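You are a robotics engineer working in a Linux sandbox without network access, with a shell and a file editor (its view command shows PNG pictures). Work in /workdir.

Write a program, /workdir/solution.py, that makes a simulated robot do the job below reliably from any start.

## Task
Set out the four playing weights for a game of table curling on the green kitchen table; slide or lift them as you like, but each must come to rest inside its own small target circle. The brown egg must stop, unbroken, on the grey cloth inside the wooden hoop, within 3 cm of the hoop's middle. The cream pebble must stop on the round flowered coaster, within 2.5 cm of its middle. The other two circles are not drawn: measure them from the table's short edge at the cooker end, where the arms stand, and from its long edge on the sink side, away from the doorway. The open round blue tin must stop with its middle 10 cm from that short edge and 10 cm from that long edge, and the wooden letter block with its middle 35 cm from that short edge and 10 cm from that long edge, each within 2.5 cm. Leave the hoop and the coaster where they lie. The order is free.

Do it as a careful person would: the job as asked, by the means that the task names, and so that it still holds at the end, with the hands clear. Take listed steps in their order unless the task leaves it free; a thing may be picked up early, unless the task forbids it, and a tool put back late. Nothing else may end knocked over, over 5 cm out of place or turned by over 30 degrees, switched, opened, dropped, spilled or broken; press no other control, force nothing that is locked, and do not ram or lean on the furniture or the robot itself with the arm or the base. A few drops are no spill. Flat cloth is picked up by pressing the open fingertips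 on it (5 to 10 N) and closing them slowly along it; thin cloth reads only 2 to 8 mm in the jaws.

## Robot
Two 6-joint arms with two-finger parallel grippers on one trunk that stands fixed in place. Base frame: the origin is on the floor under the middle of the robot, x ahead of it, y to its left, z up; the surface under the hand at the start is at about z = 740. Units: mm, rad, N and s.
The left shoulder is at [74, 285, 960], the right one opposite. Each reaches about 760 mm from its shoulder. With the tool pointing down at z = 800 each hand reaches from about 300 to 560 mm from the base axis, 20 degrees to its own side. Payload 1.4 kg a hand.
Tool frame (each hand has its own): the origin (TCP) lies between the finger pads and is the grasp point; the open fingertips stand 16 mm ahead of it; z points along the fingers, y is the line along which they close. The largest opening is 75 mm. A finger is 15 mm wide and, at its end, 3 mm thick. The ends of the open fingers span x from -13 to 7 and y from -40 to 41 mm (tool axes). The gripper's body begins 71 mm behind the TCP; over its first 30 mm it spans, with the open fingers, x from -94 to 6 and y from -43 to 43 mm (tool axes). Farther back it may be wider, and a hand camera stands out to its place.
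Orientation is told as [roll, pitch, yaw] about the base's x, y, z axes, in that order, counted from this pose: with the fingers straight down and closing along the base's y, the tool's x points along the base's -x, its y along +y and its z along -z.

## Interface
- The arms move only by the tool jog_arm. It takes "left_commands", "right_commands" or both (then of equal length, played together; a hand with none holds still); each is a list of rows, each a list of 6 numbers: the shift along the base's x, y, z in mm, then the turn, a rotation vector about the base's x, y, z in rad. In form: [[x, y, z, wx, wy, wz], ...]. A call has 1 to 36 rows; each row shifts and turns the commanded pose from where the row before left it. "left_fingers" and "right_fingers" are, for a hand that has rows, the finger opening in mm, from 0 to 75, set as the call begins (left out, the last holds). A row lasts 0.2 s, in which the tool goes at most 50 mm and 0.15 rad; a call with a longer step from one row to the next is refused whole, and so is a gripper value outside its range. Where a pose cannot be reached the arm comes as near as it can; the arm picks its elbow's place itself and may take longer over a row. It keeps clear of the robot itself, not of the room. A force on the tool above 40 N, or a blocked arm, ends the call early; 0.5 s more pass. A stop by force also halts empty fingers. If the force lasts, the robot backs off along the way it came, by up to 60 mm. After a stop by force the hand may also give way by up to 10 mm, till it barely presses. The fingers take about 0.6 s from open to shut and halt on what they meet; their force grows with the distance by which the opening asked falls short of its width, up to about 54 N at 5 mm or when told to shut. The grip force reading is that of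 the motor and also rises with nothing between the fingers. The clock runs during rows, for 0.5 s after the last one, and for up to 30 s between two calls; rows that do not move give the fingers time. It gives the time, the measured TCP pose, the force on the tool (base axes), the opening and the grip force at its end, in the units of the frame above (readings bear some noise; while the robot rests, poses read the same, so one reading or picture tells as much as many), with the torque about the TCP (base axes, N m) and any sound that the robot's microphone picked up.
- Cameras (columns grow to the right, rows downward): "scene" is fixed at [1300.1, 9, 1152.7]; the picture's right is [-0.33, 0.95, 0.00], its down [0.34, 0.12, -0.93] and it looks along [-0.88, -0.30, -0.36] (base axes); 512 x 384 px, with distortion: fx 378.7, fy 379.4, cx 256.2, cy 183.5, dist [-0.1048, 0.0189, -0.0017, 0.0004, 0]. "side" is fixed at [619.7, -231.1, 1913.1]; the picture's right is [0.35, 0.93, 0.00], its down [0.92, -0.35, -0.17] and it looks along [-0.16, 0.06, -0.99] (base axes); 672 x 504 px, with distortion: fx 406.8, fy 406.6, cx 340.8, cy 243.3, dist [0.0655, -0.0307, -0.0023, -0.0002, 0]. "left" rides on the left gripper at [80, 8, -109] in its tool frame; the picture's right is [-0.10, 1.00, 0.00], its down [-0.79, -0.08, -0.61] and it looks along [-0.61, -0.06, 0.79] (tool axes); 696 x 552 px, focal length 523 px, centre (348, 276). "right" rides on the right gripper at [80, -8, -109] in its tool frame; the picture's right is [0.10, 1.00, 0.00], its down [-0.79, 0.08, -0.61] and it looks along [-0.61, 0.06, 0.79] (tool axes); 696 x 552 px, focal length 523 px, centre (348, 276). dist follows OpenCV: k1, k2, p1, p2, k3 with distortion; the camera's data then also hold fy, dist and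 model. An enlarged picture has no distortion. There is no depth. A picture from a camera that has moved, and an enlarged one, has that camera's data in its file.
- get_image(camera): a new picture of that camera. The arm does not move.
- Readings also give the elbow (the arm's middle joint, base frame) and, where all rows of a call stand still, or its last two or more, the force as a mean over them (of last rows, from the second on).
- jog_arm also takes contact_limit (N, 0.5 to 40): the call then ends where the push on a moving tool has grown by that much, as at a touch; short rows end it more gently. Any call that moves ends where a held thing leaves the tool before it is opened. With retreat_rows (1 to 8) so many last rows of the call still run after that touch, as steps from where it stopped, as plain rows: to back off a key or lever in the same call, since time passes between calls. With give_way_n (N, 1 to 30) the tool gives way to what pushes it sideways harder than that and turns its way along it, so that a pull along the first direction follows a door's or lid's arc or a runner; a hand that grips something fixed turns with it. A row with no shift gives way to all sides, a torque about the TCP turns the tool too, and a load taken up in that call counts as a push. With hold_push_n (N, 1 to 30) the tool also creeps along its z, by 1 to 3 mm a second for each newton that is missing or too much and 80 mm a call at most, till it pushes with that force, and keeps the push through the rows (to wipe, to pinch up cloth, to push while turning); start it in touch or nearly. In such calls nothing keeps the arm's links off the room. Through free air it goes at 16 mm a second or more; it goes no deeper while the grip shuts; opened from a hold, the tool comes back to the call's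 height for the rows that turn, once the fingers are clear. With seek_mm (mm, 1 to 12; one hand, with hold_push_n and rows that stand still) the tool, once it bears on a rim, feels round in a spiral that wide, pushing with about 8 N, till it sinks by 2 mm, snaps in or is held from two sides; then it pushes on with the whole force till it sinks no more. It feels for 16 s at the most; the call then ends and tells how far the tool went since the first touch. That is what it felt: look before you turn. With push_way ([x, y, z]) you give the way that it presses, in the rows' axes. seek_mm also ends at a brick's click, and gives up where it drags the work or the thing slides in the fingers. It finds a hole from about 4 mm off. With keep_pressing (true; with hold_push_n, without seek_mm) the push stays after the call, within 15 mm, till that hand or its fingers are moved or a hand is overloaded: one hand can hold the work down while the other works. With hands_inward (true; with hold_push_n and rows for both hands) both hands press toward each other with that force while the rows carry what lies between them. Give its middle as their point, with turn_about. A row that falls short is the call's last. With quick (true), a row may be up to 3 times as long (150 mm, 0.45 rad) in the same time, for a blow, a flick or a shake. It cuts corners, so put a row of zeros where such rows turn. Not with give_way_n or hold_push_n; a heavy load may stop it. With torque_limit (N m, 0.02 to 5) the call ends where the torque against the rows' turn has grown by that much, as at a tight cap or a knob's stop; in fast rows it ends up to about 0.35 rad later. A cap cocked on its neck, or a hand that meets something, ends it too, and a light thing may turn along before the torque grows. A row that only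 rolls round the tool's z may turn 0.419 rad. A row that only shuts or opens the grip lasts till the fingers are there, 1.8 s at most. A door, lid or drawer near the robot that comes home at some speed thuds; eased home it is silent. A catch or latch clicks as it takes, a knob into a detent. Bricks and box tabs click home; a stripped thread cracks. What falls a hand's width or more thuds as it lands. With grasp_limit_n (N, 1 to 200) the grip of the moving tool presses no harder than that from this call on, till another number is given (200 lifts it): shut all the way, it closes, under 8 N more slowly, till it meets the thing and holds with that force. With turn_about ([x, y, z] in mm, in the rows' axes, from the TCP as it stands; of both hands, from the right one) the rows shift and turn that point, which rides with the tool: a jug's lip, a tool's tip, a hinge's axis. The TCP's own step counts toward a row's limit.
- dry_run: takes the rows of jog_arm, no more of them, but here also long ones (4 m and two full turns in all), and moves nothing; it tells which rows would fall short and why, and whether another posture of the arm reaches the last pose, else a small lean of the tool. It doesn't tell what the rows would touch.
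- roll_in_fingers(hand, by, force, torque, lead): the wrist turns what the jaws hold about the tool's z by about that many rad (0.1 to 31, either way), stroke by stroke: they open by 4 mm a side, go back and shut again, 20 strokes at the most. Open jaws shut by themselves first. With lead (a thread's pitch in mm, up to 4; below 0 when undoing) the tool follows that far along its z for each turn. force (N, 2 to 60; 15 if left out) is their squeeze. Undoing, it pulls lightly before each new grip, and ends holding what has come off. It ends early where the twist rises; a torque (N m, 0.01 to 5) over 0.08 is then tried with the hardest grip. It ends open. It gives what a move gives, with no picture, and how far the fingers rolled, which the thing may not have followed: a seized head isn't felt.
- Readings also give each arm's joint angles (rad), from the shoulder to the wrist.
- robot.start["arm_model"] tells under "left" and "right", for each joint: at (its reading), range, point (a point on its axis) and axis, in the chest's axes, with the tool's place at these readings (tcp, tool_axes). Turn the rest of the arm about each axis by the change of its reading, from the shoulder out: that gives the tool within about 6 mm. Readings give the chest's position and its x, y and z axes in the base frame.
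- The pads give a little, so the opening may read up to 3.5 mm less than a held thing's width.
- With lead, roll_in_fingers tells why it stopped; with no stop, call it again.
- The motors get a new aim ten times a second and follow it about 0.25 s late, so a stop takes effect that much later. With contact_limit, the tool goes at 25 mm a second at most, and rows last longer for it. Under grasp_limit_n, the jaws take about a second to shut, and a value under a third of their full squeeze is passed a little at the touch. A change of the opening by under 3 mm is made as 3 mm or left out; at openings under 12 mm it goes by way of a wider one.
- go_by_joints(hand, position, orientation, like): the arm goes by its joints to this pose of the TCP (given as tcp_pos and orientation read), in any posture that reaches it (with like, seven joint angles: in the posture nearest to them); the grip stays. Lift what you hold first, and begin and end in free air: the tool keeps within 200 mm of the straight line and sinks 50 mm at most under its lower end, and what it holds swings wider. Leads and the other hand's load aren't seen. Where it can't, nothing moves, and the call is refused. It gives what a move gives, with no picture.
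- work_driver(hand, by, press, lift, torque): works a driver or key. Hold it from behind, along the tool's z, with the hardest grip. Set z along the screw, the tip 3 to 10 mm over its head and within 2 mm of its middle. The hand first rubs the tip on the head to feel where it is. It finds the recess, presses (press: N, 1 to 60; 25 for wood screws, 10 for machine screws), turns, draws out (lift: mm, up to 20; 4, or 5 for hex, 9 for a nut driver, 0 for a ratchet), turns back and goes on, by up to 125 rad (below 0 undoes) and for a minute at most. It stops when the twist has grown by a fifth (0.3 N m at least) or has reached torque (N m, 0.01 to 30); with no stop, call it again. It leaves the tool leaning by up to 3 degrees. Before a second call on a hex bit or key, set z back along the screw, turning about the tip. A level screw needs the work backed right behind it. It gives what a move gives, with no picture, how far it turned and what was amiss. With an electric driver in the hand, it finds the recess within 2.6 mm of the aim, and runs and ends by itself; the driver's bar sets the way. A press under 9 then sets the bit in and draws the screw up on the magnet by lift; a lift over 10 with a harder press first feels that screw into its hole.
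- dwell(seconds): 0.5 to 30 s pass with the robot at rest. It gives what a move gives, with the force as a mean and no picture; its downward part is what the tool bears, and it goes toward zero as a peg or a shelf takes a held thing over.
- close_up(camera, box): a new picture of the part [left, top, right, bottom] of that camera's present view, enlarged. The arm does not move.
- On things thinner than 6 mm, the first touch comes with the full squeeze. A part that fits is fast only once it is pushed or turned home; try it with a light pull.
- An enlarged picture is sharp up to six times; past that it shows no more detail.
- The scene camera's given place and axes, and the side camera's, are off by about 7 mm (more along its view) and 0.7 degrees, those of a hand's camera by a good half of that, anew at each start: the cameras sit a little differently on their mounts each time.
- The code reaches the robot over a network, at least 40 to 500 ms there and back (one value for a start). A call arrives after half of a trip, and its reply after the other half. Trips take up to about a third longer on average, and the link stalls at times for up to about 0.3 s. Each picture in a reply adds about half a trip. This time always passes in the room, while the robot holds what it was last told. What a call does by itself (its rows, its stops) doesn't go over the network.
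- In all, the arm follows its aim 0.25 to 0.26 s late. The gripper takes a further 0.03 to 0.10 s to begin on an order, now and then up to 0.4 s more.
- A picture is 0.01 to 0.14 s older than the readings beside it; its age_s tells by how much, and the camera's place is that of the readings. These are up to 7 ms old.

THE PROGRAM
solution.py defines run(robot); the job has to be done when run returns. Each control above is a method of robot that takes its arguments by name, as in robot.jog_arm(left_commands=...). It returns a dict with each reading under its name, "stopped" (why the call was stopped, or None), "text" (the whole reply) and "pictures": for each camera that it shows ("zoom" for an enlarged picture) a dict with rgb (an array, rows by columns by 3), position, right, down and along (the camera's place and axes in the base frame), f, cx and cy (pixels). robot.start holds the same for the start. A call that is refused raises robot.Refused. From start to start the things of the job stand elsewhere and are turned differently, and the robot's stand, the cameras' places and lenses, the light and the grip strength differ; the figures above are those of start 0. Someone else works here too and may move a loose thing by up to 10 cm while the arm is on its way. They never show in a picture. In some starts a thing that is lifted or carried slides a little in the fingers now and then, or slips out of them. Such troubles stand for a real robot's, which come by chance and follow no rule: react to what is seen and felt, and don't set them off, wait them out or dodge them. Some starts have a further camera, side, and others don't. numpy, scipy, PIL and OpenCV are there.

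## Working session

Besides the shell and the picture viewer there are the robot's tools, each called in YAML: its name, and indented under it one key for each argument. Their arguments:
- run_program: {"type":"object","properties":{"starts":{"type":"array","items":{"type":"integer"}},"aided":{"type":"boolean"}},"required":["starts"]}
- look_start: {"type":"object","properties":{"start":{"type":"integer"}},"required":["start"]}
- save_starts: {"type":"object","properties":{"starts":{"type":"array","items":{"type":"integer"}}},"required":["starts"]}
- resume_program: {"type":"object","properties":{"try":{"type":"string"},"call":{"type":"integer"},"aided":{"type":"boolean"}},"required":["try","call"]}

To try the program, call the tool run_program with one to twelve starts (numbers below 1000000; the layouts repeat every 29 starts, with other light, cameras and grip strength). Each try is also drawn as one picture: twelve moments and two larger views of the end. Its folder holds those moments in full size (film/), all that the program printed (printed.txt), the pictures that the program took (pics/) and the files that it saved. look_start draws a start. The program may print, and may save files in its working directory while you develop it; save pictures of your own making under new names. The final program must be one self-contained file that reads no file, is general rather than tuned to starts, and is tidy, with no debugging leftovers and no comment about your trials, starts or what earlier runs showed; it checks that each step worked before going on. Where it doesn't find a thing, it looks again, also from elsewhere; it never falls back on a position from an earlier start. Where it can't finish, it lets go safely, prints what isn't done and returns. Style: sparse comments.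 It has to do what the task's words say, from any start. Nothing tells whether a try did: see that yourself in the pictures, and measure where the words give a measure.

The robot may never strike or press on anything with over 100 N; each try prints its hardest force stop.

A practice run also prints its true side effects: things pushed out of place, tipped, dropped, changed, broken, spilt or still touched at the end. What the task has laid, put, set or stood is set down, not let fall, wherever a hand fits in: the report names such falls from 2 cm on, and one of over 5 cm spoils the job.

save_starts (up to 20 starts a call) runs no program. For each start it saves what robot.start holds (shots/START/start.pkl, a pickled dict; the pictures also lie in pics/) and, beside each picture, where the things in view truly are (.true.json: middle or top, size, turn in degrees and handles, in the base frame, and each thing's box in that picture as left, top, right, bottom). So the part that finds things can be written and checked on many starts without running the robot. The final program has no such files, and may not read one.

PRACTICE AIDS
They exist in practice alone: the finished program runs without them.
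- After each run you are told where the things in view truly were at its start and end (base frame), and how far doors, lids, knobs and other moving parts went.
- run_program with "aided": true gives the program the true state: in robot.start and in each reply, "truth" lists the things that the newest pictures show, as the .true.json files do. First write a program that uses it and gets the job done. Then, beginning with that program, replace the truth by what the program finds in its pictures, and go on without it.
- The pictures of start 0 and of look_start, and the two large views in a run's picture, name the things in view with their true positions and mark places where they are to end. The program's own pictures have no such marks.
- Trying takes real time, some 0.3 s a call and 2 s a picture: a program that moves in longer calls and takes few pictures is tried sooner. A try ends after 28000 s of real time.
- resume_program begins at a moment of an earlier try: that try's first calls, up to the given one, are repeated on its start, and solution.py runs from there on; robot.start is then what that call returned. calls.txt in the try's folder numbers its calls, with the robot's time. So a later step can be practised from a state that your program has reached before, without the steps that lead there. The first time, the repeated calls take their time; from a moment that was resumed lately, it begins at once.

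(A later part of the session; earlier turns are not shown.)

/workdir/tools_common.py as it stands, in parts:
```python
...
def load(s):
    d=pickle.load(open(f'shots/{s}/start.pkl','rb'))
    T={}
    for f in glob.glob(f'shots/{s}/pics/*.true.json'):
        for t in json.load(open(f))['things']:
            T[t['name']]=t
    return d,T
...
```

```bash
cd /workdir; python3 -c "
import pickle,cv2,numpy as np
st,L=pickle.load(open('runs/008_start9/log.pkl','rb'))
Z=[]
for h in ('left','right'):
    P=[p['rgb'] for k,p,*_ in L if k==h]; z=np.max(P[1:],0); Z.append(z); g=z[...,1]
    print((np.median(g[300:420, 320:380]), np.median(g[150:200, 280:420])))
cv2.imwrite('pics/a.png',np.vstack([np.hstack(Z)[100:,:,::-1],np.hstack([cv2.resize(cv2.imread(f'pics/mos{s}.png'),(696,530)) for s in (0,18)])]))
"
```

```text
(np.float64(51.0), np.float64(184.0))
(np.float64(51.0), np.float64(139.0))
```

View /workdir/pics/a.png

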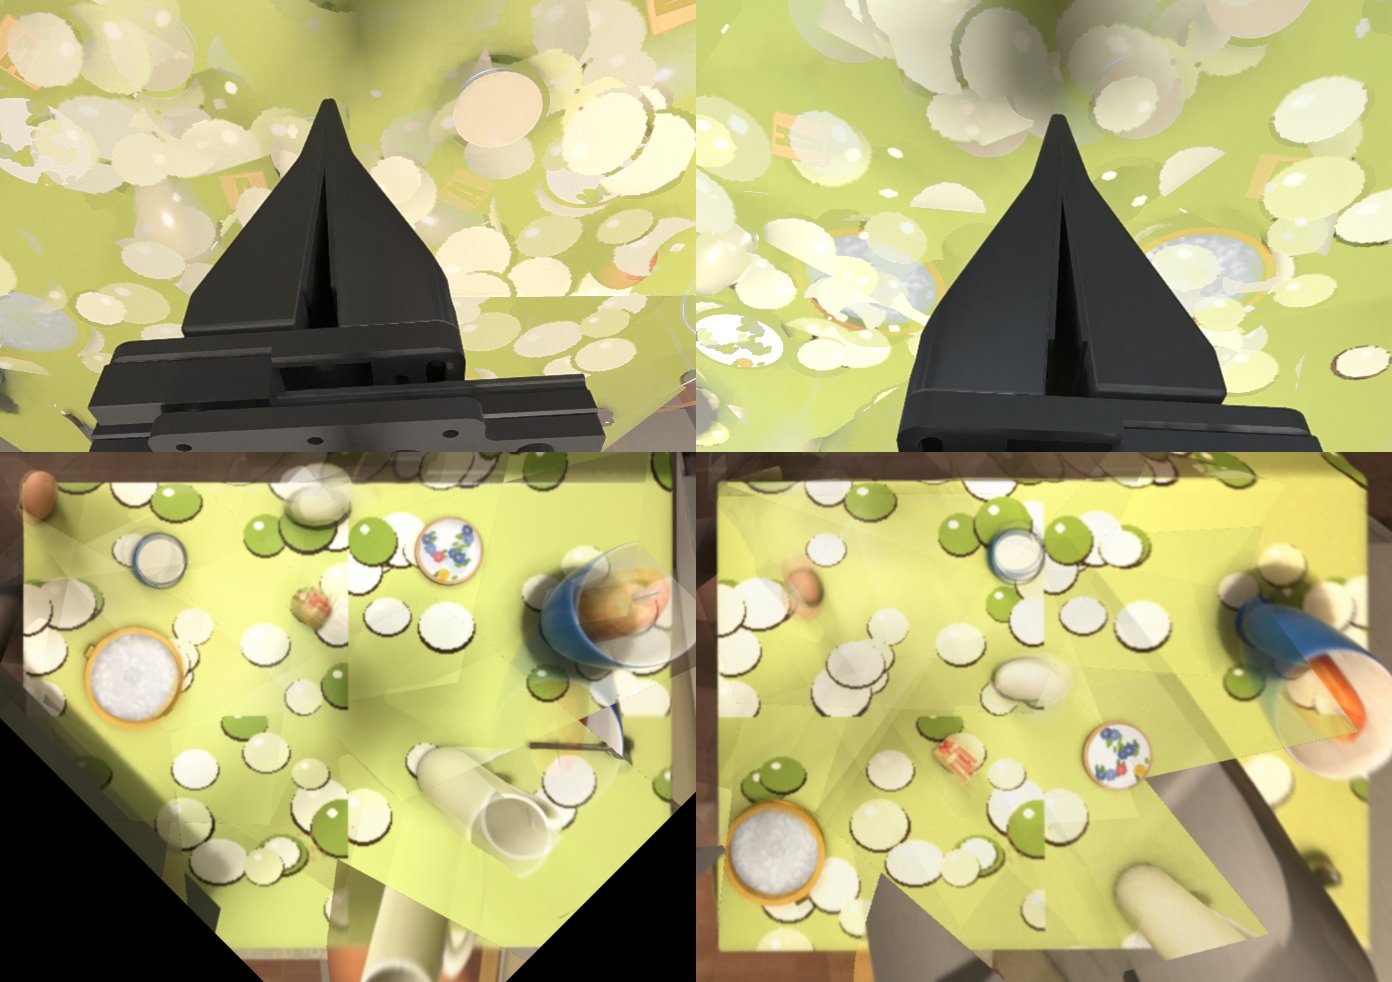

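```bash
cd /workdir && ls && wc -l src/* && cat src/a_kin.py
```

```text
exp2.py
gtmap.npz
handerr.py
kin.py
mkmap.py
off.py
pics
runs
shots
showlog.py
solution.py
src
start0
t1.py
t2.py
t3.py
t4.py
tools_common.py
vis0.py
   90 src/a_kin.py
  210 src/b_view.py
  101 src/c_arm.py
  401 total
"""Sets out the four weights for table curling.

The pattern of the tablecloth serves as a map: every hand picture is fitted to it, which
tells where the hand truly is. Things are found by their colours and outlines.
"""
import cv2
import numpy as np
from scipy import ndimage
from scipy.optimize import least_squares
from scipy.spatial.transform import Rotation

TABLE_Z = 740.0
SIDE = {"left": 1, "right": -1}
UP = np.array([0.0, 0.0, 1.0])


# ---------------------------------------------------------------- geometry and kinematics

SHOULDER_OUT, UPPER_ARM, FOREARM, ELBOW_BEND, WRIST = 20.0, 264.0, 252.2, 0.2402, 74.0
WRIST_TO_TCP = np.array([44.0, 0.0, 166.3])
JOINT_MIN = np.array([-2.4, -1.53, ELBOW_BEND, -1.53, -1.53, -2.05])
JOINT_MAX = np.array([2.4, 2.05, 3.05, 1.53, 1.53, 2.05])


def norm(v):
    return np.linalg.norm(v, axis=-1)


def wrap(angle, period=2 * np.pi):
    return (angle + period / 2) % period - period / 2


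def polar(angle, radius=1.0):
    return np.stack([radius * np.cos(angle), radius * np.sin(angle)], -1)


def bearing(v):
    return np.arctan2(v[..., 1], v[..., 0])


def lifted(xy, z):
    xy = np.asarray(xy, float)
    return np.concatenate([xy, np.broadcast_to(z, xy.shape[:-1])[..., None]], -1)


def turn(vector):
    return Rotation.from_rotvec(vector).as_matrix()


def turn_vector(matrix):
    return Rotation.from_matrix(matrix).as_rotvec()


def about(axis, angle):
    angle = np.asarray(angle, float)
    return turn(angle.reshape(-1, 1) * np.eye(3)[axis]).reshape(angle.shape + (3, 3))


def tool_axes(yaw, lean=0.0):
    """Fingers down, closing level across `yaw`, their tips leaning out toward `yaw`."""
    return about(2, yaw) @ about(1, np.pi - np.asarray(lean))


def forward(base, q):
    swing, upper, bend, pitch, yaw, roll = np.moveaxis(q, -1, 0)
    links = [(UPPER_ARM, upper), (FOREARM, upper + bend - ELBOW_BEND), (WRIST, upper + bend + pitch)]
    out = SHOULDER_OUT + sum(length * np.sin(angle) for length, angle in links)
    high = sum(length * np.cos(angle) for length, angle in links)
    axes = about(2, swing) @ about(1, links[2][1]) @ about(0, yaw) @ about(2, roll)
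    return base + lifted(polar(swing, out), high) + axes @ WRIST_TO_TCP, axes


def inverse(base, tcp, axes):
    """Joint angles for these poses; the elbow is straight where they lie too far."""
    wrist = tcp - axes @ WRIST_TO_TCP - base
    swing = bearing(wrist)
    m = about(2, -swing) @ axes
    hang = np.arctan2(m[..., 0, 2], m[..., 2, 2]) % (2 * np.pi)
    out = norm(wrist[..., :2]) - SHOULDER_OUT - WRIST * np.sin(hang)
    high = wrist[..., 2] - WRIST * np.cos(hang)
    cosine = (out**2 + high**2 - UPPER_ARM**2 - FOREARM**2) / (2 * UPPER_ARM * FOREARM)
    elbow = np.arccos(np.clip(cosine, -1, 1))
    upper = np.arctan2(out, high) - np.arctan2(FOREARM * np.sin(elbow), UPPER_ARM + FOREARM * np.cos(elbow))
    bend = elbow + ELBOW_BEND
    yaw = -np.arcsin(np.clip(m[..., 1, 2], -1, 1))
    return np.stack([swing, upper, bend, hang - upper - bend, yaw, np.arctan2(m[..., 1, 0], m[..., 1, 1])], -1)


def joint_room(q):
    return np.minimum(q - JOINT_MIN, JOINT_MAX - q).min(-1)
```

```bash
cd /workdir && cat src/b_view.py src/c_arm.py
```

```text
# ---------------------------------------------------------------- pictures

FINGER_FACE_X = 7.0
FINGER_Z = np.array([-71.0, -55.0, -15.0, 12.1])
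FINGER_THICK = np.array([24.0, 22.9, 6.3, 1.6])
FINGER_BACK_X = np.array([-90.0, -62.0, -24.0, -13.0])


def blur(image, sigma):
    return cv2.GaussianBlur(image, (0, 0), sigma)


def disc(radius):
    size = 2 * int(round(radius)) + 1
    return cv2.getStructuringElement(cv2.MORPH_ELLIPSE, (size, size))


def ramp(value, low, high):
    return np.clip((value - low) / (high - low), 0, 1)


def through(matrix, points):
    """Applies a homography to 2D points."""
    out = points @ matrix[:, :2].T + matrix[:, 2]
    return out[..., :2] / out[..., 2:]


def lens_of(picture):
    fy = picture.get("fy", picture["f"])
    return np.array([[picture["f"], 0, picture["cx"] - 0.5], [0, fy, picture["cy"] - 0.5], [0, 0, 1]])


def axes_of(picture):
    return Rotation.from_matrix([picture["right"], picture["down"], picture["along"]]).as_matrix()


class Grid:
    """A raster on the table's plane; columns run along x, rows along y."""

    def __init__(self, low, high, step):
        self.low, self.step = np.asarray(low, float), step
        self.size = tuple(int(n) for n in (np.asarray(high) - self.low) // step + 1)
        self.matrix = np.array([[step, 0, self.low[0]], [0, step, self.low[1]], [0, 0, 1]])
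        self.xy = self.low + step * np.stack(np.meshgrid(*map(np.arange, self.size)), -1)

    def at(self, raster, points):
        cell = np.rint((points[..., :2] - self.low) / self.step).astype(int)
        return raster[cell[..., 1].clip(0, self.size[1] - 1), cell[..., 0].clip(0, self.size[0] - 1)]


class View:
    """A picture without distortion, with its camera's place and colour layers."""

    def __init__(self, rgb, lens, place, axes, free=None):
        self.rgb, self.lens, self.place, self.axes = rgb, lens, np.array(place, float), axes
        self.free = np.ones(rgb.shape[:2], np.uint8) if free is None else free
        self.smooth = blur(rgb.astype(np.float32), 0.8)
        red, green, blue = cv2.split(np.log(self.smooth + 12))
        self.light = 0.6 * blue + 0.4 * green
        warm, pale = red - green, blue - green
        likely = (self.free > 0) & (warm < 0.12) & (warm > -0.2) & (pale < -0.3) & (green > 4.6)
        if likely.sum() > 500:
            self.warm, self.pale = warm - np.median(warm[likely]), pale - np.median(pale[likely])
            self.bright = green - np.median(green[likely])
        else:
            self.warm, self.pale, self.bright = warm, pale + 0.6, green - 5.3
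        self.blue = blue - red
        self.green = ramp(self.warm, 0.09, 0.05) * ramp(pale, -0.16, -0.26) * ramp(self.bright, -1.2, -0.9)
        self.green *= np.maximum(ramp(self.pale, 0.26, 0.18), ramp(self.warm, -0.0, -0.03))

    def plane(self, z=TABLE_Z):
        """The homography from a level plane to the picture."""
        return self.lens @ self.axes @ np.column_stack([[1, 0, 0], [0, 1, 0], z * UP - self.place])

    def project(self, points):
        seen = (points - self.place) @ (self.lens @ self.axes).T
        return np.where(seen[..., 2:] > 1, seen[..., :2] / np.maximum(seen[..., 2:], 1), -1e3)

    def sample(self, layer, points):
        """The layer's values at 3D points, and whether they are in free view."""
        pixels = self.project(points).astype(np.float32).reshape(-1, points.shape[-2], 2)
        values = cv2.remap(layer, pixels, None, cv2.INTER_LINEAR, borderMode=cv2.BORDER_REPLICATE)
        seen = cv2.remap(self.free, pixels, None, cv2.INTER_NEAREST) > 0
        return values.reshape(points.shape[:-1] + layer.shape[2:]), seen.reshape(points.shape[:-1])

    def flatten(self, layer, grid, z=TABLE_Z):
        """The layer as seen from above on a level plane, and where it is in free view."""
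        matrix = self.plane(z) @ grid.matrix
        values = cv2.warpPerspective(layer, matrix, grid.size, flags=cv2.INTER_LINEAR | cv2.WARP_INVERSE_MAP)
        seen = cv2.warpPerspective(self.free, matrix, grid.size, flags=cv2.INTER_NEAREST | cv2.WARP_INVERSE_MAP)
        ahead = (grid.xy - self.place[:2]) @ self.axes[2, :2] + (z - self.place[2]) * self.axes[2, 2] > 0
        return values, (seen > 0) & ahead

    def coarseness(self, xy):
        """Millimetres of table to a pixel, along the line of sight."""
        ray = lifted(xy, TABLE_Z) - self.place
        return norm(ray) * np.maximum(ray @ self.axes[2], 1) / (self.lens[0, 0] * (self.place[2] - TABLE_Z))

    def cover(self, points, margin):
        """A mask of the picture that hides the hull of these 3D points."""
        mask = np.zeros_like(self.free)
        pixels = self.project(points)
        pixels = pixels[pixels[:, 0] != -1e3].clip(-2e4, 2e4).astype(np.int32)
        if len(pixels) > 2:
            hull = cv2.convexHull(pixels)
            cv2.fillConvexPoly(mask, hull, 1)
            cv2.polylines(mask, [hull], True, 1, 2 * margin + 1)
        return mask


def fit_mount(pictures, place, axes):
    """The hand camera's true place in the tool frame, from the outline of the shut fingers."""
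    brightest = np.max([picture["rgb"][..., 1] for picture in pictures], axis=0).astype(np.float32)
    level = (np.median(brightest[300:420, 320:380]) + np.median(brightest[150:200, 280:420])) / 2
    labels, _ = ndimage.label(brightest[:440] < level)
    fingers = labels == np.bincount(labels[330:400, 310:390].ravel(), minlength=2)[1:].argmax() + 1
    top = fingers.any(1).argmax()
    if not 170 < top < 265:
        return None
    rows = np.arange(top + 6, top + 170, 4)
    left, right = fingers[rows].argmax(1), fingers.shape[1] - fingers[rows, ::-1].argmax(1)
    pixels = np.vstack([[fingers[top].nonzero()[0].mean(), top - 0.5],
                        np.column_stack([left - 0.5, rows]), np.column_stack([right - 0.5, rows])])
    rays = lifted(pixels, 1) @ np.linalg.inv(lens_of(pictures[0])).T @ axes

    def misfit(eye):
        _, y, z = (eye + rays * (FINGER_FACE_X - eye[0]) / rays[:, :1]).T
        sides = np.abs(y[1:]) - np.interp(z[1:], FINGER_Z, FINGER_THICK)
        return np.r_[sides, 3 * (z[0] - FINGER_Z[-1]), (eye - place) / 25]

    fit = least_squares(misfit, place, loss="soft_l1", f_scale=0.2)
    return fit.x if np.median(np.abs(fit.fun)) < 0.4 else None


# ---------------------------------------------------------------- matching the cloth's pattern

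def pattern(view, grid, fine, usable=None):
    """The cloth's pattern in a view, seen from above, and where it is known."""
    light, seen = view.flatten(view.light, grid)
    green = (view.flatten(view.green, grid)[0] > 0.5) & seen
    green = cv2.morphologyEx(green.astype(np.uint8), cv2.MORPH_OPEN, disc(4 / grid.step))
    if usable is None:
        usable = cv2.distanceTransform(1 - green, cv2.DIST_L2, 3) * grid.step < 35
    known = (seen & usable & (view.coarseness(grid.xy) < 7)).astype(np.float32)
    sharp, broad = (blur(light * known, s / grid.step) / (blur(known, s / grid.step) + 1e-6) for s in (fine, 6 * fine))
    return np.clip(sharp - broad, -0.25, 0.25) * known, known


def match(first, second, grid, half, reach):
    """Pairs of table points at which two patterns look alike."""
    half, reach = int(half / grid.step), int(reach / grid.step)
    (own, own_known), (other, other_known) = first, second
    other, other_known = np.pad(other, reach), np.pad(other_known, reach)
    shared = cv2.blur(own_known * second[1], (2 * half + 1,) * 2, borderType=cv2.BORDER_CONSTANT)
    power = cv2.blur(own * own, (2 * half + 1,) * 2)
    spots = np.argwhere(((shared > 0.5) & (power > 0.045**2))[half:-half:half * 2 // 3, half:-half:half * 2 // 3])
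    pairs = []
    for row, column in spots * (half * 2 // 3):
        patch = np.s_[row:row + 2 * half + 1, column:column + 2 * half + 1]
        window = np.s_[row:row + 2 * (half + reach) + 1, column:column + 2 * (half + reach) + 1]
        product, a, b = (cv2.matchTemplate(big, small, cv2.TM_CCORR) for big, small in (
            (other[window], own[patch]), (other[window]**2, own_known[patch]), (other_known[window], own[patch]**2)))
        floor = 0.03**2 * own[patch].size
        score = product / np.sqrt(np.maximum(a, floor) * np.maximum(b, floor))
        _, best, _, (i, j) = cv2.minMaxLoc(score)
        if best > 0.55 and 0 < min(i, j) and max(i, j) < 2 * reach:
            before = np.array([score[j, i - 1], score[j - 1, i]])
            after = np.array([score[j, i + 1], score[j + 1, i]])
            shift = np.array([i, j]) - reach + 0.5 * (after - before) / (2 * best - before - after + 1e-9)
            spot = grid.xy[row + half, column + half]
            pairs.append([spot, spot + shift * grid.step])
    return np.array(pairs).reshape(-1, 2, 2)


def agreeing(pairs, tolerance, least):
    """The pairs that fit one mild homography, or none if they are too few."""
    if len(pairs) >= least:
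        matrix, inliers = cv2.findHomography(pairs[:, 0].copy(), pairs[:, 1].copy(), cv2.RANSAC, tolerance)
        if matrix is not None and inliers.sum() >= max(least, 0.35 * len(pairs)):
            return pairs[inliers[:, 0] > 0]
    return pairs[:0]


def adjust(pose_views, start, links):
    """Finds the camera errors (in standard deviations) at which all matched points meet.

    A link is (view, other view or None for the map, pairs of table points).
    """
    pose_views(start)
    frozen = [(through(a.plane(), pairs[:, 0]), b and np.linalg.inv(b.plane())) for a, b, pairs in links]

    def misses(errors):
        pose_views(errors)
        out = []
        for (a, b, pairs), (pixels, back) in zip(links, frozen):
            matrix = np.linalg.inv(a.plane())
            out.append(through(back @ b.plane() @ matrix if b else matrix, pixels) - pairs[:, 1])
        return np.vstack(out)

    errors = start
    for scale in (30, 15, 8, 4, 2, 1, 1):
        miss = misses(errors)
        weight = np.repeat(1 / np.sqrt(1 + (norm(miss) / scale)**2), 2) / 1.5
        slope = np.stack([(misses(errors + step) - miss).ravel() / 1e-3 for step in 1e-3 * np.eye(len(errors))], 1)
        slope *= weight[:, None]
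        errors = errors - np.linalg.solve(slope.T @ slope + np.eye(len(errors)),
                                          slope.T @ (weight * miss.ravel()) + errors)
    return errors, norm(misses(errors))


# ---------------------------------------------------------------- the arms

JOINT_SPREAD = np.radians([0.7, 0.7, 0.9, 3.0, 3.0, 3.0])
LOCAL_SPREAD = np.r_[np.full(3, 1.5), np.full(3, 0.005)]
SIGHT_SPREAD = np.r_[np.full(3, 0.7), np.full(3, 0.003)]


class Calibration:
    """Learns how far a hand truly lies from its readings, as a Gaussian process over postures.

    A posture is the six joint angles and the load in kg; an error is a shift and a turn.
    """

    def __init__(self, base):
        self.base, self.postures, self.errors = base, [], []

    def causes(self, posture):
        q, load = posture[:6], posture[6]
        tcp, axes = forward(self.base, q)
        moved, turned = forward(self.base, q + 1e-4 * np.eye(6))
        jacobian = np.vstack([(moved - tcp).T, turn_vector(turned @ axes.T).T]) / 1e-4
        sag = jacobian * jacobian[2] * load * 4e-5
        shifts = np.vstack([1.5 * np.hstack([axes, np.eye(3)]), np.zeros((3, 6))])
        return np.hstack([jacobian * JOINT_SPREAD, sag, shifts])

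    def covariance(self, first, second):
        a, b = (np.vstack([self.causes(posture) for posture in postures]) for postures in (first, second))
        gap = norm((np.array(first)[:, None] - np.array(second)) / [0.5, 0.5, 0.5, 0.5, 0.5, 1.0, 0.3])
        return a @ b.T + np.kron(np.exp(-0.5 * gap**2), np.diag(LOCAL_SPREAD**2))

    def learn(self, postures, errors):
        self.postures += list(postures)
        self.errors += list(errors)
        noise = np.diag(np.tile(SIGHT_SPREAD**2, len(self.postures)))
        self.precision = np.linalg.inv(self.covariance(self.postures, self.postures) + noise)

    def expect(self, posture):
        """The likely error at a posture, and a square root of its covariance."""
        mean, doubt = np.zeros(6), self.covariance([posture], [posture]) + np.diag(LOCAL_SPREAD**2)
        if self.postures:
            link = self.covariance([posture], self.postures)
            mean = link @ self.precision @ np.concatenate(self.errors)
            doubt -= link @ self.precision @ link.T
        return mean, np.linalg.cholesky(doubt)


class HandView(View):
    """A hand camera's picture, with the fingers masked."""

    def __init__(self, picture, arm):
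        self.arm, self.posture = arm, arm.posture()
        self.read_tcp, self.read_axes = arm.read_pose()
        self.lens, self.free = lens_of(picture), np.ones(picture["rgb"].shape[:2], np.uint8)
        self.place, self.axes = arm.eye, arm.eye_axes
        free = self.free.copy()
        free[470:] = 0
        for sign in (-1, 1):
            corners = np.array([[(x, sign * (arm.width() / 2 + y), z) for x in (FINGER_FACE_X, back) for y in (0, thick)]
                                for z, thick, back in zip(FINGER_Z, FINGER_THICK, FINGER_BACK_X)])
            for section in range(len(corners) - 1):
                free[self.cover(corners[section:section + 2].reshape(-1, 3), arm.mask_margin) > 0] = 0
        super().__init__(picture["rgb"], self.lens, self.place, self.axes, free)
        self.set_error(arm.calibration.expect(self.posture)[0])

    def set_error(self, error):
        self.error = error
        self.tcp, self.tool = self.read_tcp + error[:3], turn(error[3:]) @ self.read_axes
        self.place, self.axes = self.tcp + self.tool @ self.arm.eye, self.arm.eye_axes @ self.tool.T


def align(scene, hand_views):
    """Fits the scene camera and the hand views to each other; returns the hand views that fit."""
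    place, axes = scene.place, scene.axes
    groups = [[view for view in hand_views if view.arm.side == side] for side in SIDE]
    groups = [group for group in groups if group]
    roots = [np.linalg.cholesky(group[0].arm.calibration.covariance(*[[view.posture for view in group]] * 2)
                                + np.diag(np.tile(SIGHT_SPREAD**2, len(group)))) for group in groups]

    def pose_views(errors):
        scene.place = place + errors[:3] * [4, 4, 10] @ axes
        scene.axes = axes @ turn(errors[3:6] * 0.008)
        rest = errors[6:]
        for group, root in zip(groups, roots):
            for view, error in zip(group, (root @ rest[:len(root)]).reshape(-1, 6)):
                view.set_error(error)
            rest = rest[len(root):]

    views, errors = [*hand_views, scene], np.zeros(6 + 6 * len(hand_views))
    for step, half, reach, tolerance in ((3, 48, 75, 7), (2.5, 36, 30, 4), (1.5, 27, 8, 2)):
        grid = Grid((80, -800), (1100, 800), step)
        patterns = [pattern(view, grid, step) for view in views]
        links = [(views[i], views[j], agreeing(match(patterns[i], patterns[j], grid, half, reach), tolerance, 10))
                 for j in range(len(views)) for i in range(j)]
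        links = [link for link in links if len(link[2])]
        if not links:
            return []
        errors, misses = adjust(pose_views, errors, links)
    good = np.split(misses < 2, np.cumsum([len(link[2]) for link in links])[:-1])
    return [view for view in hand_views if sum(ok.sum() for link, ok in zip(links, good) if view in link[:2]) >= 20]
```

```bash
cd /workdir && cat exp2.py off.py t4.py tools_common.py showlog.py
```

```text
import pickle
def run(robot):
    log=[]; st={'r':robot.start}
    base={h:np.array([60,300.*s,960]) for h,s in SIDE.items()}
    def read(h):
        r=st['r']; return np.array(r[h+'_tcp_pos'],float),Rotation.from_euler('xyz',r[h+'_orientation']).as_matrix()@about(1,np.pi)
    def rows(P,R): return np.c_[np.diff(P,axis=0),turn_vector(R[1:]@R[:-1].transpose(0,2,1))]
    def go(h,p,R,f=None):
        q0=inverse(base[h],*read(h)); q1=inverse(base[h],np.array(p,float),R)
        if joint_room(q1)<0.03: print('LIMIT',h,np.round(q1,2))
        for n in range(2,80):
            t=np.linspace(0,1,n+1); t=0.4*t+0.6*t*t*(3-2*t)
            d=rows(*forward(base[h],q0+np.outer(t,q1-q0)))
            if norm(d[:,:3]).max()<45 and norm(d[:,3:]).max()<.145: break
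        for i in range(0,n,36):
            kw={h+'_commands':d[i:i+36].tolist()}
            if f is not None: kw[h+'_fingers']=f
            st['r']=robot.jog_arm(**kw)
        a,A=read(h)
        if norm(a-p)>12 or st['r']['stopped']: print(h,np.round(p),'err',np.round(a-p,1),st['r']['stopped'],st['r']['text'][-600:])
    def park(h):
        az=SIDE[h]*0.75; go(h,lifted(base[h][:2]+polar(az,250),980),tool_axes(az))
    def snap(h):
        r=robot.get_image(camera=h); log.append((h,r['pictures'][h],{k:v for k,v in st['r'].items() if k not in('pictures','text')},r.get('truth')))
    for h in SIDE: park(h)
    r=robot.get_image(camera='scene'); pic=r['pictures']['scene']; log.append(('scene',pic,None,r.get('truth')))
    X,Y=np.meshgrid(np.arange(150,1150,10.),np.arange(-850,850,10.)); P=np.stack([X,Y,0*X+740],-1).reshape(-1,3)
    K=np.array([[pic['f'],0,pic['cx']],[0,pic['fy'],pic['cy']],[0,0,1]])
    Q=(P-pic['position'])@np.array([pic['right'],pic['down'],pic['along']]).T
    ok=(Q[:,2]>100)&(np.abs(Q[:,0])<Q[:,2])&(np.abs(Q[:,1])<Q[:,2]); P,Q=P[ok],Q[ok]
    uv=cv2.projectPoints(Q,np.zeros(3),np.zeros(3),K,np.array(pic['dist']))[0][:,0].astype(int)
    ok=(uv>=0).all(1)&(uv<[512,384]).all(1); P,uv=P[ok],uv[ok]
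    c=pic['rgb'][uv[:,1],uv[:,0]].astype(float)
    g=(c[:,1]>.93*c[:,0])&(c[:,2]<.75*c[:,1])&(c[:,1]>70)
    near=g&(norm(P[:,:2])<750); mid=P[near,:2].mean(0)
    lo,hi=np.maximum(np.percentile(uv[g],.3,axis=0)-[15,30],0),np.minimum(np.percentile(uv[g],99.7,axis=0)+15,[512,384])
    print('mid',mid,lo,hi)
    w,hh=200,150
    for x in np.linspace(lo[0],hi[0]-w,int(np.ceil((hi[0]-lo[0]-10)/(w-10)))):
        for y in np.linspace(lo[1],hi[1]-hh,max(1,int(np.ceil((hi[1]-lo[1]-10)/(hh-10))))):
            r=robot.close_up(camera='scene',box=[int(x),int(y),int(x)+w,int(y)+hh]); log.append(('zoom',r['pictures']['zoom'],None,None))
    for h,s in SIDE.items():
        d=mid+[0,90*s]-base[h][:2]; az=bearing(d); hub=base[h][:2]+polar(az,np.clip(norm(d),300,400))
        go(h,lifted(hub,950),tool_axes(az),75); snap(h)
        st['r']=robot.jog_arm(**{h+'_commands':[[0]*6]*3,h+'_fingers':0}); snap(h)
        for ro in (.95,1.9,-.95,-1.9):
            go(h,lifted(hub,950),tool_axes(az+ro*s)); snap(h)
        park(h)
    pickle.dump((robot.start,log),open('log.pkl','wb'))
    if PROBE:
        h='right'; go(h,[330,-300,790],tool_axes(0.),75)
        print(robot.dry_run(right_commands=[[-10,0,0,0,0,0]]*25)['text'])
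        go(h,[330,-100,850],tool_axes(0.),75)
        r=robot.dry_run(right_commands=[[-10,0,0,0,0,0]]*25); print(r)
        print(robot.dry_run(right_commands=[[0,0,0,0,0,1.57]]+[[-10,0,0,0,0,0]]*25)['text'])
        print(robot.dry_run(right_commands=[[10,0,0,0,0,0]]*25)['text'])
        go(h,[400,-100,850],tool_axes(0.5),75)
        for d in [(0,0,-20),(0,0,-5),(0,0,-5),(0,0,-2),(0,0,-2),(0,0,2),(0,0,2),(0,0,2),(0,0,2),(0,0,2),(-1,2,0),(-1,2,0),(-1,2,0),(-1,2,0),(1,-2,0),(1,-2,0),(1,-2,0),(1,-2,0),(1,-2,0),(2,1,0),(2,1,0),(2,1,0),(2,1,0),(0,0,0),(0,0,0)]:
            a,_=read(h); st['r']=robot.jog_arm(right_commands=[list(d)+[0]*3]); b,_=read(h); print(d,np.round(b-a,1),st['r']['right_ft_force'])
        st['r']=robot.jog_arm(right_commands=[[40,0,0,0,0,0]]*6); print(st['r'])
# offline helpers: rebuild survey views from exp2 logs
import pickle,glob,sys,time
for f in sorted(glob.glob('src/[a-d]_*.py')): exec(open(f).read())
import tools_common as tc
np.set_printoptions(precision=1,suppress=True,linewidth=170)
class FakeArm:
    def __init__(s,side,E):
        s.side=side; s.base=np.array([60,300.*SIDE[side],960]); s.calibration=Calibration(s.base); s.mask_margin=7
        s.r=E[0][2]; p,R=s.read_pose(); pic=E[0][1]
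        s.eye_axes=axes_of(pic)@R; s.eye0=R.T@(pic['position']-p)
        s.eye=fit_mount([e[1] for e in E[1:]],s.eye0,s.eye_axes)
    def read_pose(s): return np.array(s.r[s.side+'_tcp_pos']),Rotation.from_euler('xyz',s.r[s.side+'_orientation']).as_matrix()@about(1,np.pi)
    def posture(s): return np.r_[inverse(s.base,*s.read_pose()),0]
    def width(s): return s.r[s.side+'_grip_width']
def compose(pic,zooms,k=2.5):
    K=lens_of(pic); big=np.array([[k,0,(k-1)/2],[0,k,(k-1)/2],[0,0,1]])@K; size=(int(512*k),int(384*k))
    m=cv2.initUndistortRectifyMap(K,np.array(pic['dist']),None,big,size,cv2.CV_32FC2)[0]
    rgb=cv2.remap(pic['rgb'],m,None,cv2.INTER_LINEAR); free=cv2.remap(np.ones((384,512),np.uint8),m,None,cv2.INTER_NEAREST)
    for z in zooms:
        A=(big@np.linalg.inv(lens_of(z)))[:2]
        cv2.warpAffine(z['rgb'],A,size,rgb,borderMode=cv2.BORDER_TRANSPARENT)
    return View(rgb,big,pic['position'],axes_of(pic),free)
def survey(f):
    st,L=pickle.load(open(f,'rb')); s=int(f.split('start')[1].split('/')[0])
    sc=compose([e[1] for e in L if e[0]=='scene'][0],[e[1] for e in L if e[0]=='zoom'])
    V=[]
    for h in SIDE:
        E=[e for e in L if e[0]==h]; a=FakeArm(h,E)
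        for e in E[1:]:
            a.r=e[2]; V.append(HandView(e[1],a))
    T={}
    for e in L:
        for t in e[3] or []: T[t['name']]=t
    return s,sc,V,T
LOGS=sorted(glob.glob('runs/00[78]_start*/log.pkl'))
exec(open('off.py').read())
import vis0
Z=np.load('gtmap.npz'); M,mg=Z['M'],Z['m'].copy(); mg[:45]=0; mg[654:]=0; mg[:,:38]=0; mg[:,885:]=0
G=vis0.feat(M,mg)
for f in LOGS:
    s,sc,V,T=survey(f); t=time.time(); c0=sc.place
    ok=align(sc,V); dt=time.time()-t
    g=Grid((80,-800),(1100,800),1.); acc=0;w=0
    for v in V+[sc]:
        im,m=v.flatten(v.smooth,g); m=m/v.coarseness(g.xy).clip(.7)**2; acc=acc+im*m[...,None]; w=w+m
    mos=(acc/(w[...,None]+1e-9)).astype(np.uint8)
    A=tc.tA(T); A2=np.r_[A[:2],[[0,0,1]]]; im=cv2.warpPerspective(mos,np.linalg.inv(g.matrix)@A2,(920,700),flags=cv2.INTER_LINEAR|cv2.WARP_INVERSE_MAP)
    cv2.imwrite(f'pics/mos{s}.png',im[...,::-1])
    m=((im.max(2)>0)*mg).astype(np.uint8); m[:,600:]=0
    a,b=vis0.match(vis0.feat(im,m),m,G,mg,30,25,30); H,inl=cv2.estimateAffine2D(b,a,ransacReprojThreshold=2)
    print(s,len(ok),f'{dt:.1f}s','scene',(sc.place-c0)@sc.axes.T,'scale%',100*(H[0,0]-1).round(4),100*(H[1,1]-1).round(4),'rot',np.degrees([H[1,0],-H[0,1]]),'off',H@[250,250,1]-250,inl.sum(),len(a),'dp',V[0].error[:3],V[5].error[:3])
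    pickle.dump(([(v.error) for v in V],sc.place,sc.axes),open(f.replace('log.pkl','ba.pkl'),'wb'))
import pickle,json,numpy as np,glob,os,cv2
def load(s):
    d=pickle.load(open(f'shots/{s}/start.pkl','rb'))
    T={}
    for f in glob.glob(f'shots/{s}/pics/*.true.json'):
        for t in json.load(open(f))['things']:
            T[t['name']]=t
    return d,T
def proj(p,P):
    R=np.array([p['right'],p['down'],p['along']],float)
    q=(P-np.array(p['position']))@R.T
    x=q[...,0]/q[...,2]; y=q[...,1]/q[...,2]
    if 'dist' in p:
        k1,k2,p1,p2,k3=p['dist']; r2=x*x+y*y
        g=1+k1*r2+k2*r2*r2+k3*r2**3
        x,y=x*g+2*p1*x*y+p2*(r2+2*x*x), y*g+p1*(r2+2*y*y)+2*p2*x*y
    u=p['f']*x+p['cx']; v=p.get('fy',p['f'])*y+p['cy']
    u=np.where(q[...,2]>0,u,-1e4)
    return np.stack([u,v],-1)
def tabframe(T):
    t=T['kitchen table']; a=np.radians(t['yaw'])
    return np.array(t['top']),np.array([[np.cos(a),-np.sin(a),0],[np.sin(a),np.cos(a),0],[0,0,1]])
def ortho_t(p,T,res=1.0,ext=(520,400)):
    o,R=tabframe(T)
    xs=np.arange(-ext[0],ext[0],res); ys=np.arange(ext[1],-ext[1],-res)
    X,Y=np.meshgrid(xs,ys); P=np.stack([X,Y,0*X],-1)@R.T+o
    uv=proj(p,P).astype(np.float32)-0.5
    return cv2.remap(p['rgb'],uv[...,0],uv[...,1],cv2.INTER_LINEAR)
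def tA(T,res=1.):
    o,R=tabframe(T); return np.c_[R[:,0]*res,-R[:,1]*res,o+R@[-461.5,349.5,0]]
import pickle,cv2,numpy as np,sys
st,L=pickle.load(open(sys.argv[1]+'/log.pkl','rb'))
Z=[cv2.resize(p['rgb'],(400,310),interpolation=cv2.INTER_AREA) for k,p,*_ in L]
while len(Z)%5: Z.append(Z[0]*0)
cv2.imwrite('pics/a.png',np.vstack([np.hstack(Z[i:i+5]) for i in range(0,len(Z),5)])[...,::-1])
```

```bash
cd /workdir && python showlog.py runs/008_start9 && ls pics && ls runs
```

```text
a.png
b.png
m_left_0.png
m_left_12.png
m_left_24.png
m_left_36.png
m_right_0.png
m_right_12.png
m_right_24.png
m_right_36.png
m_scene_0.png
m_scene_12.png
m_scene_24.png
m_scene_36.png
m_side_0.png
m_side_12.png
m_side_24.png
m_side_36.png
med.png
mos0.png
mos12.png
mos13.png
mos14.png
mos17.png
mos18.png
mos2.png
mos3.png
mos4.png
mos5.png
mos7.png
mos8.png
004_start8
005_start21
006_start1
007_start8
008_start0
008_start12
008_start13
008_start14
008_start17
008_start18
008_start2
008_start3
008_start4
008_start5
008_start7
008_start9
```

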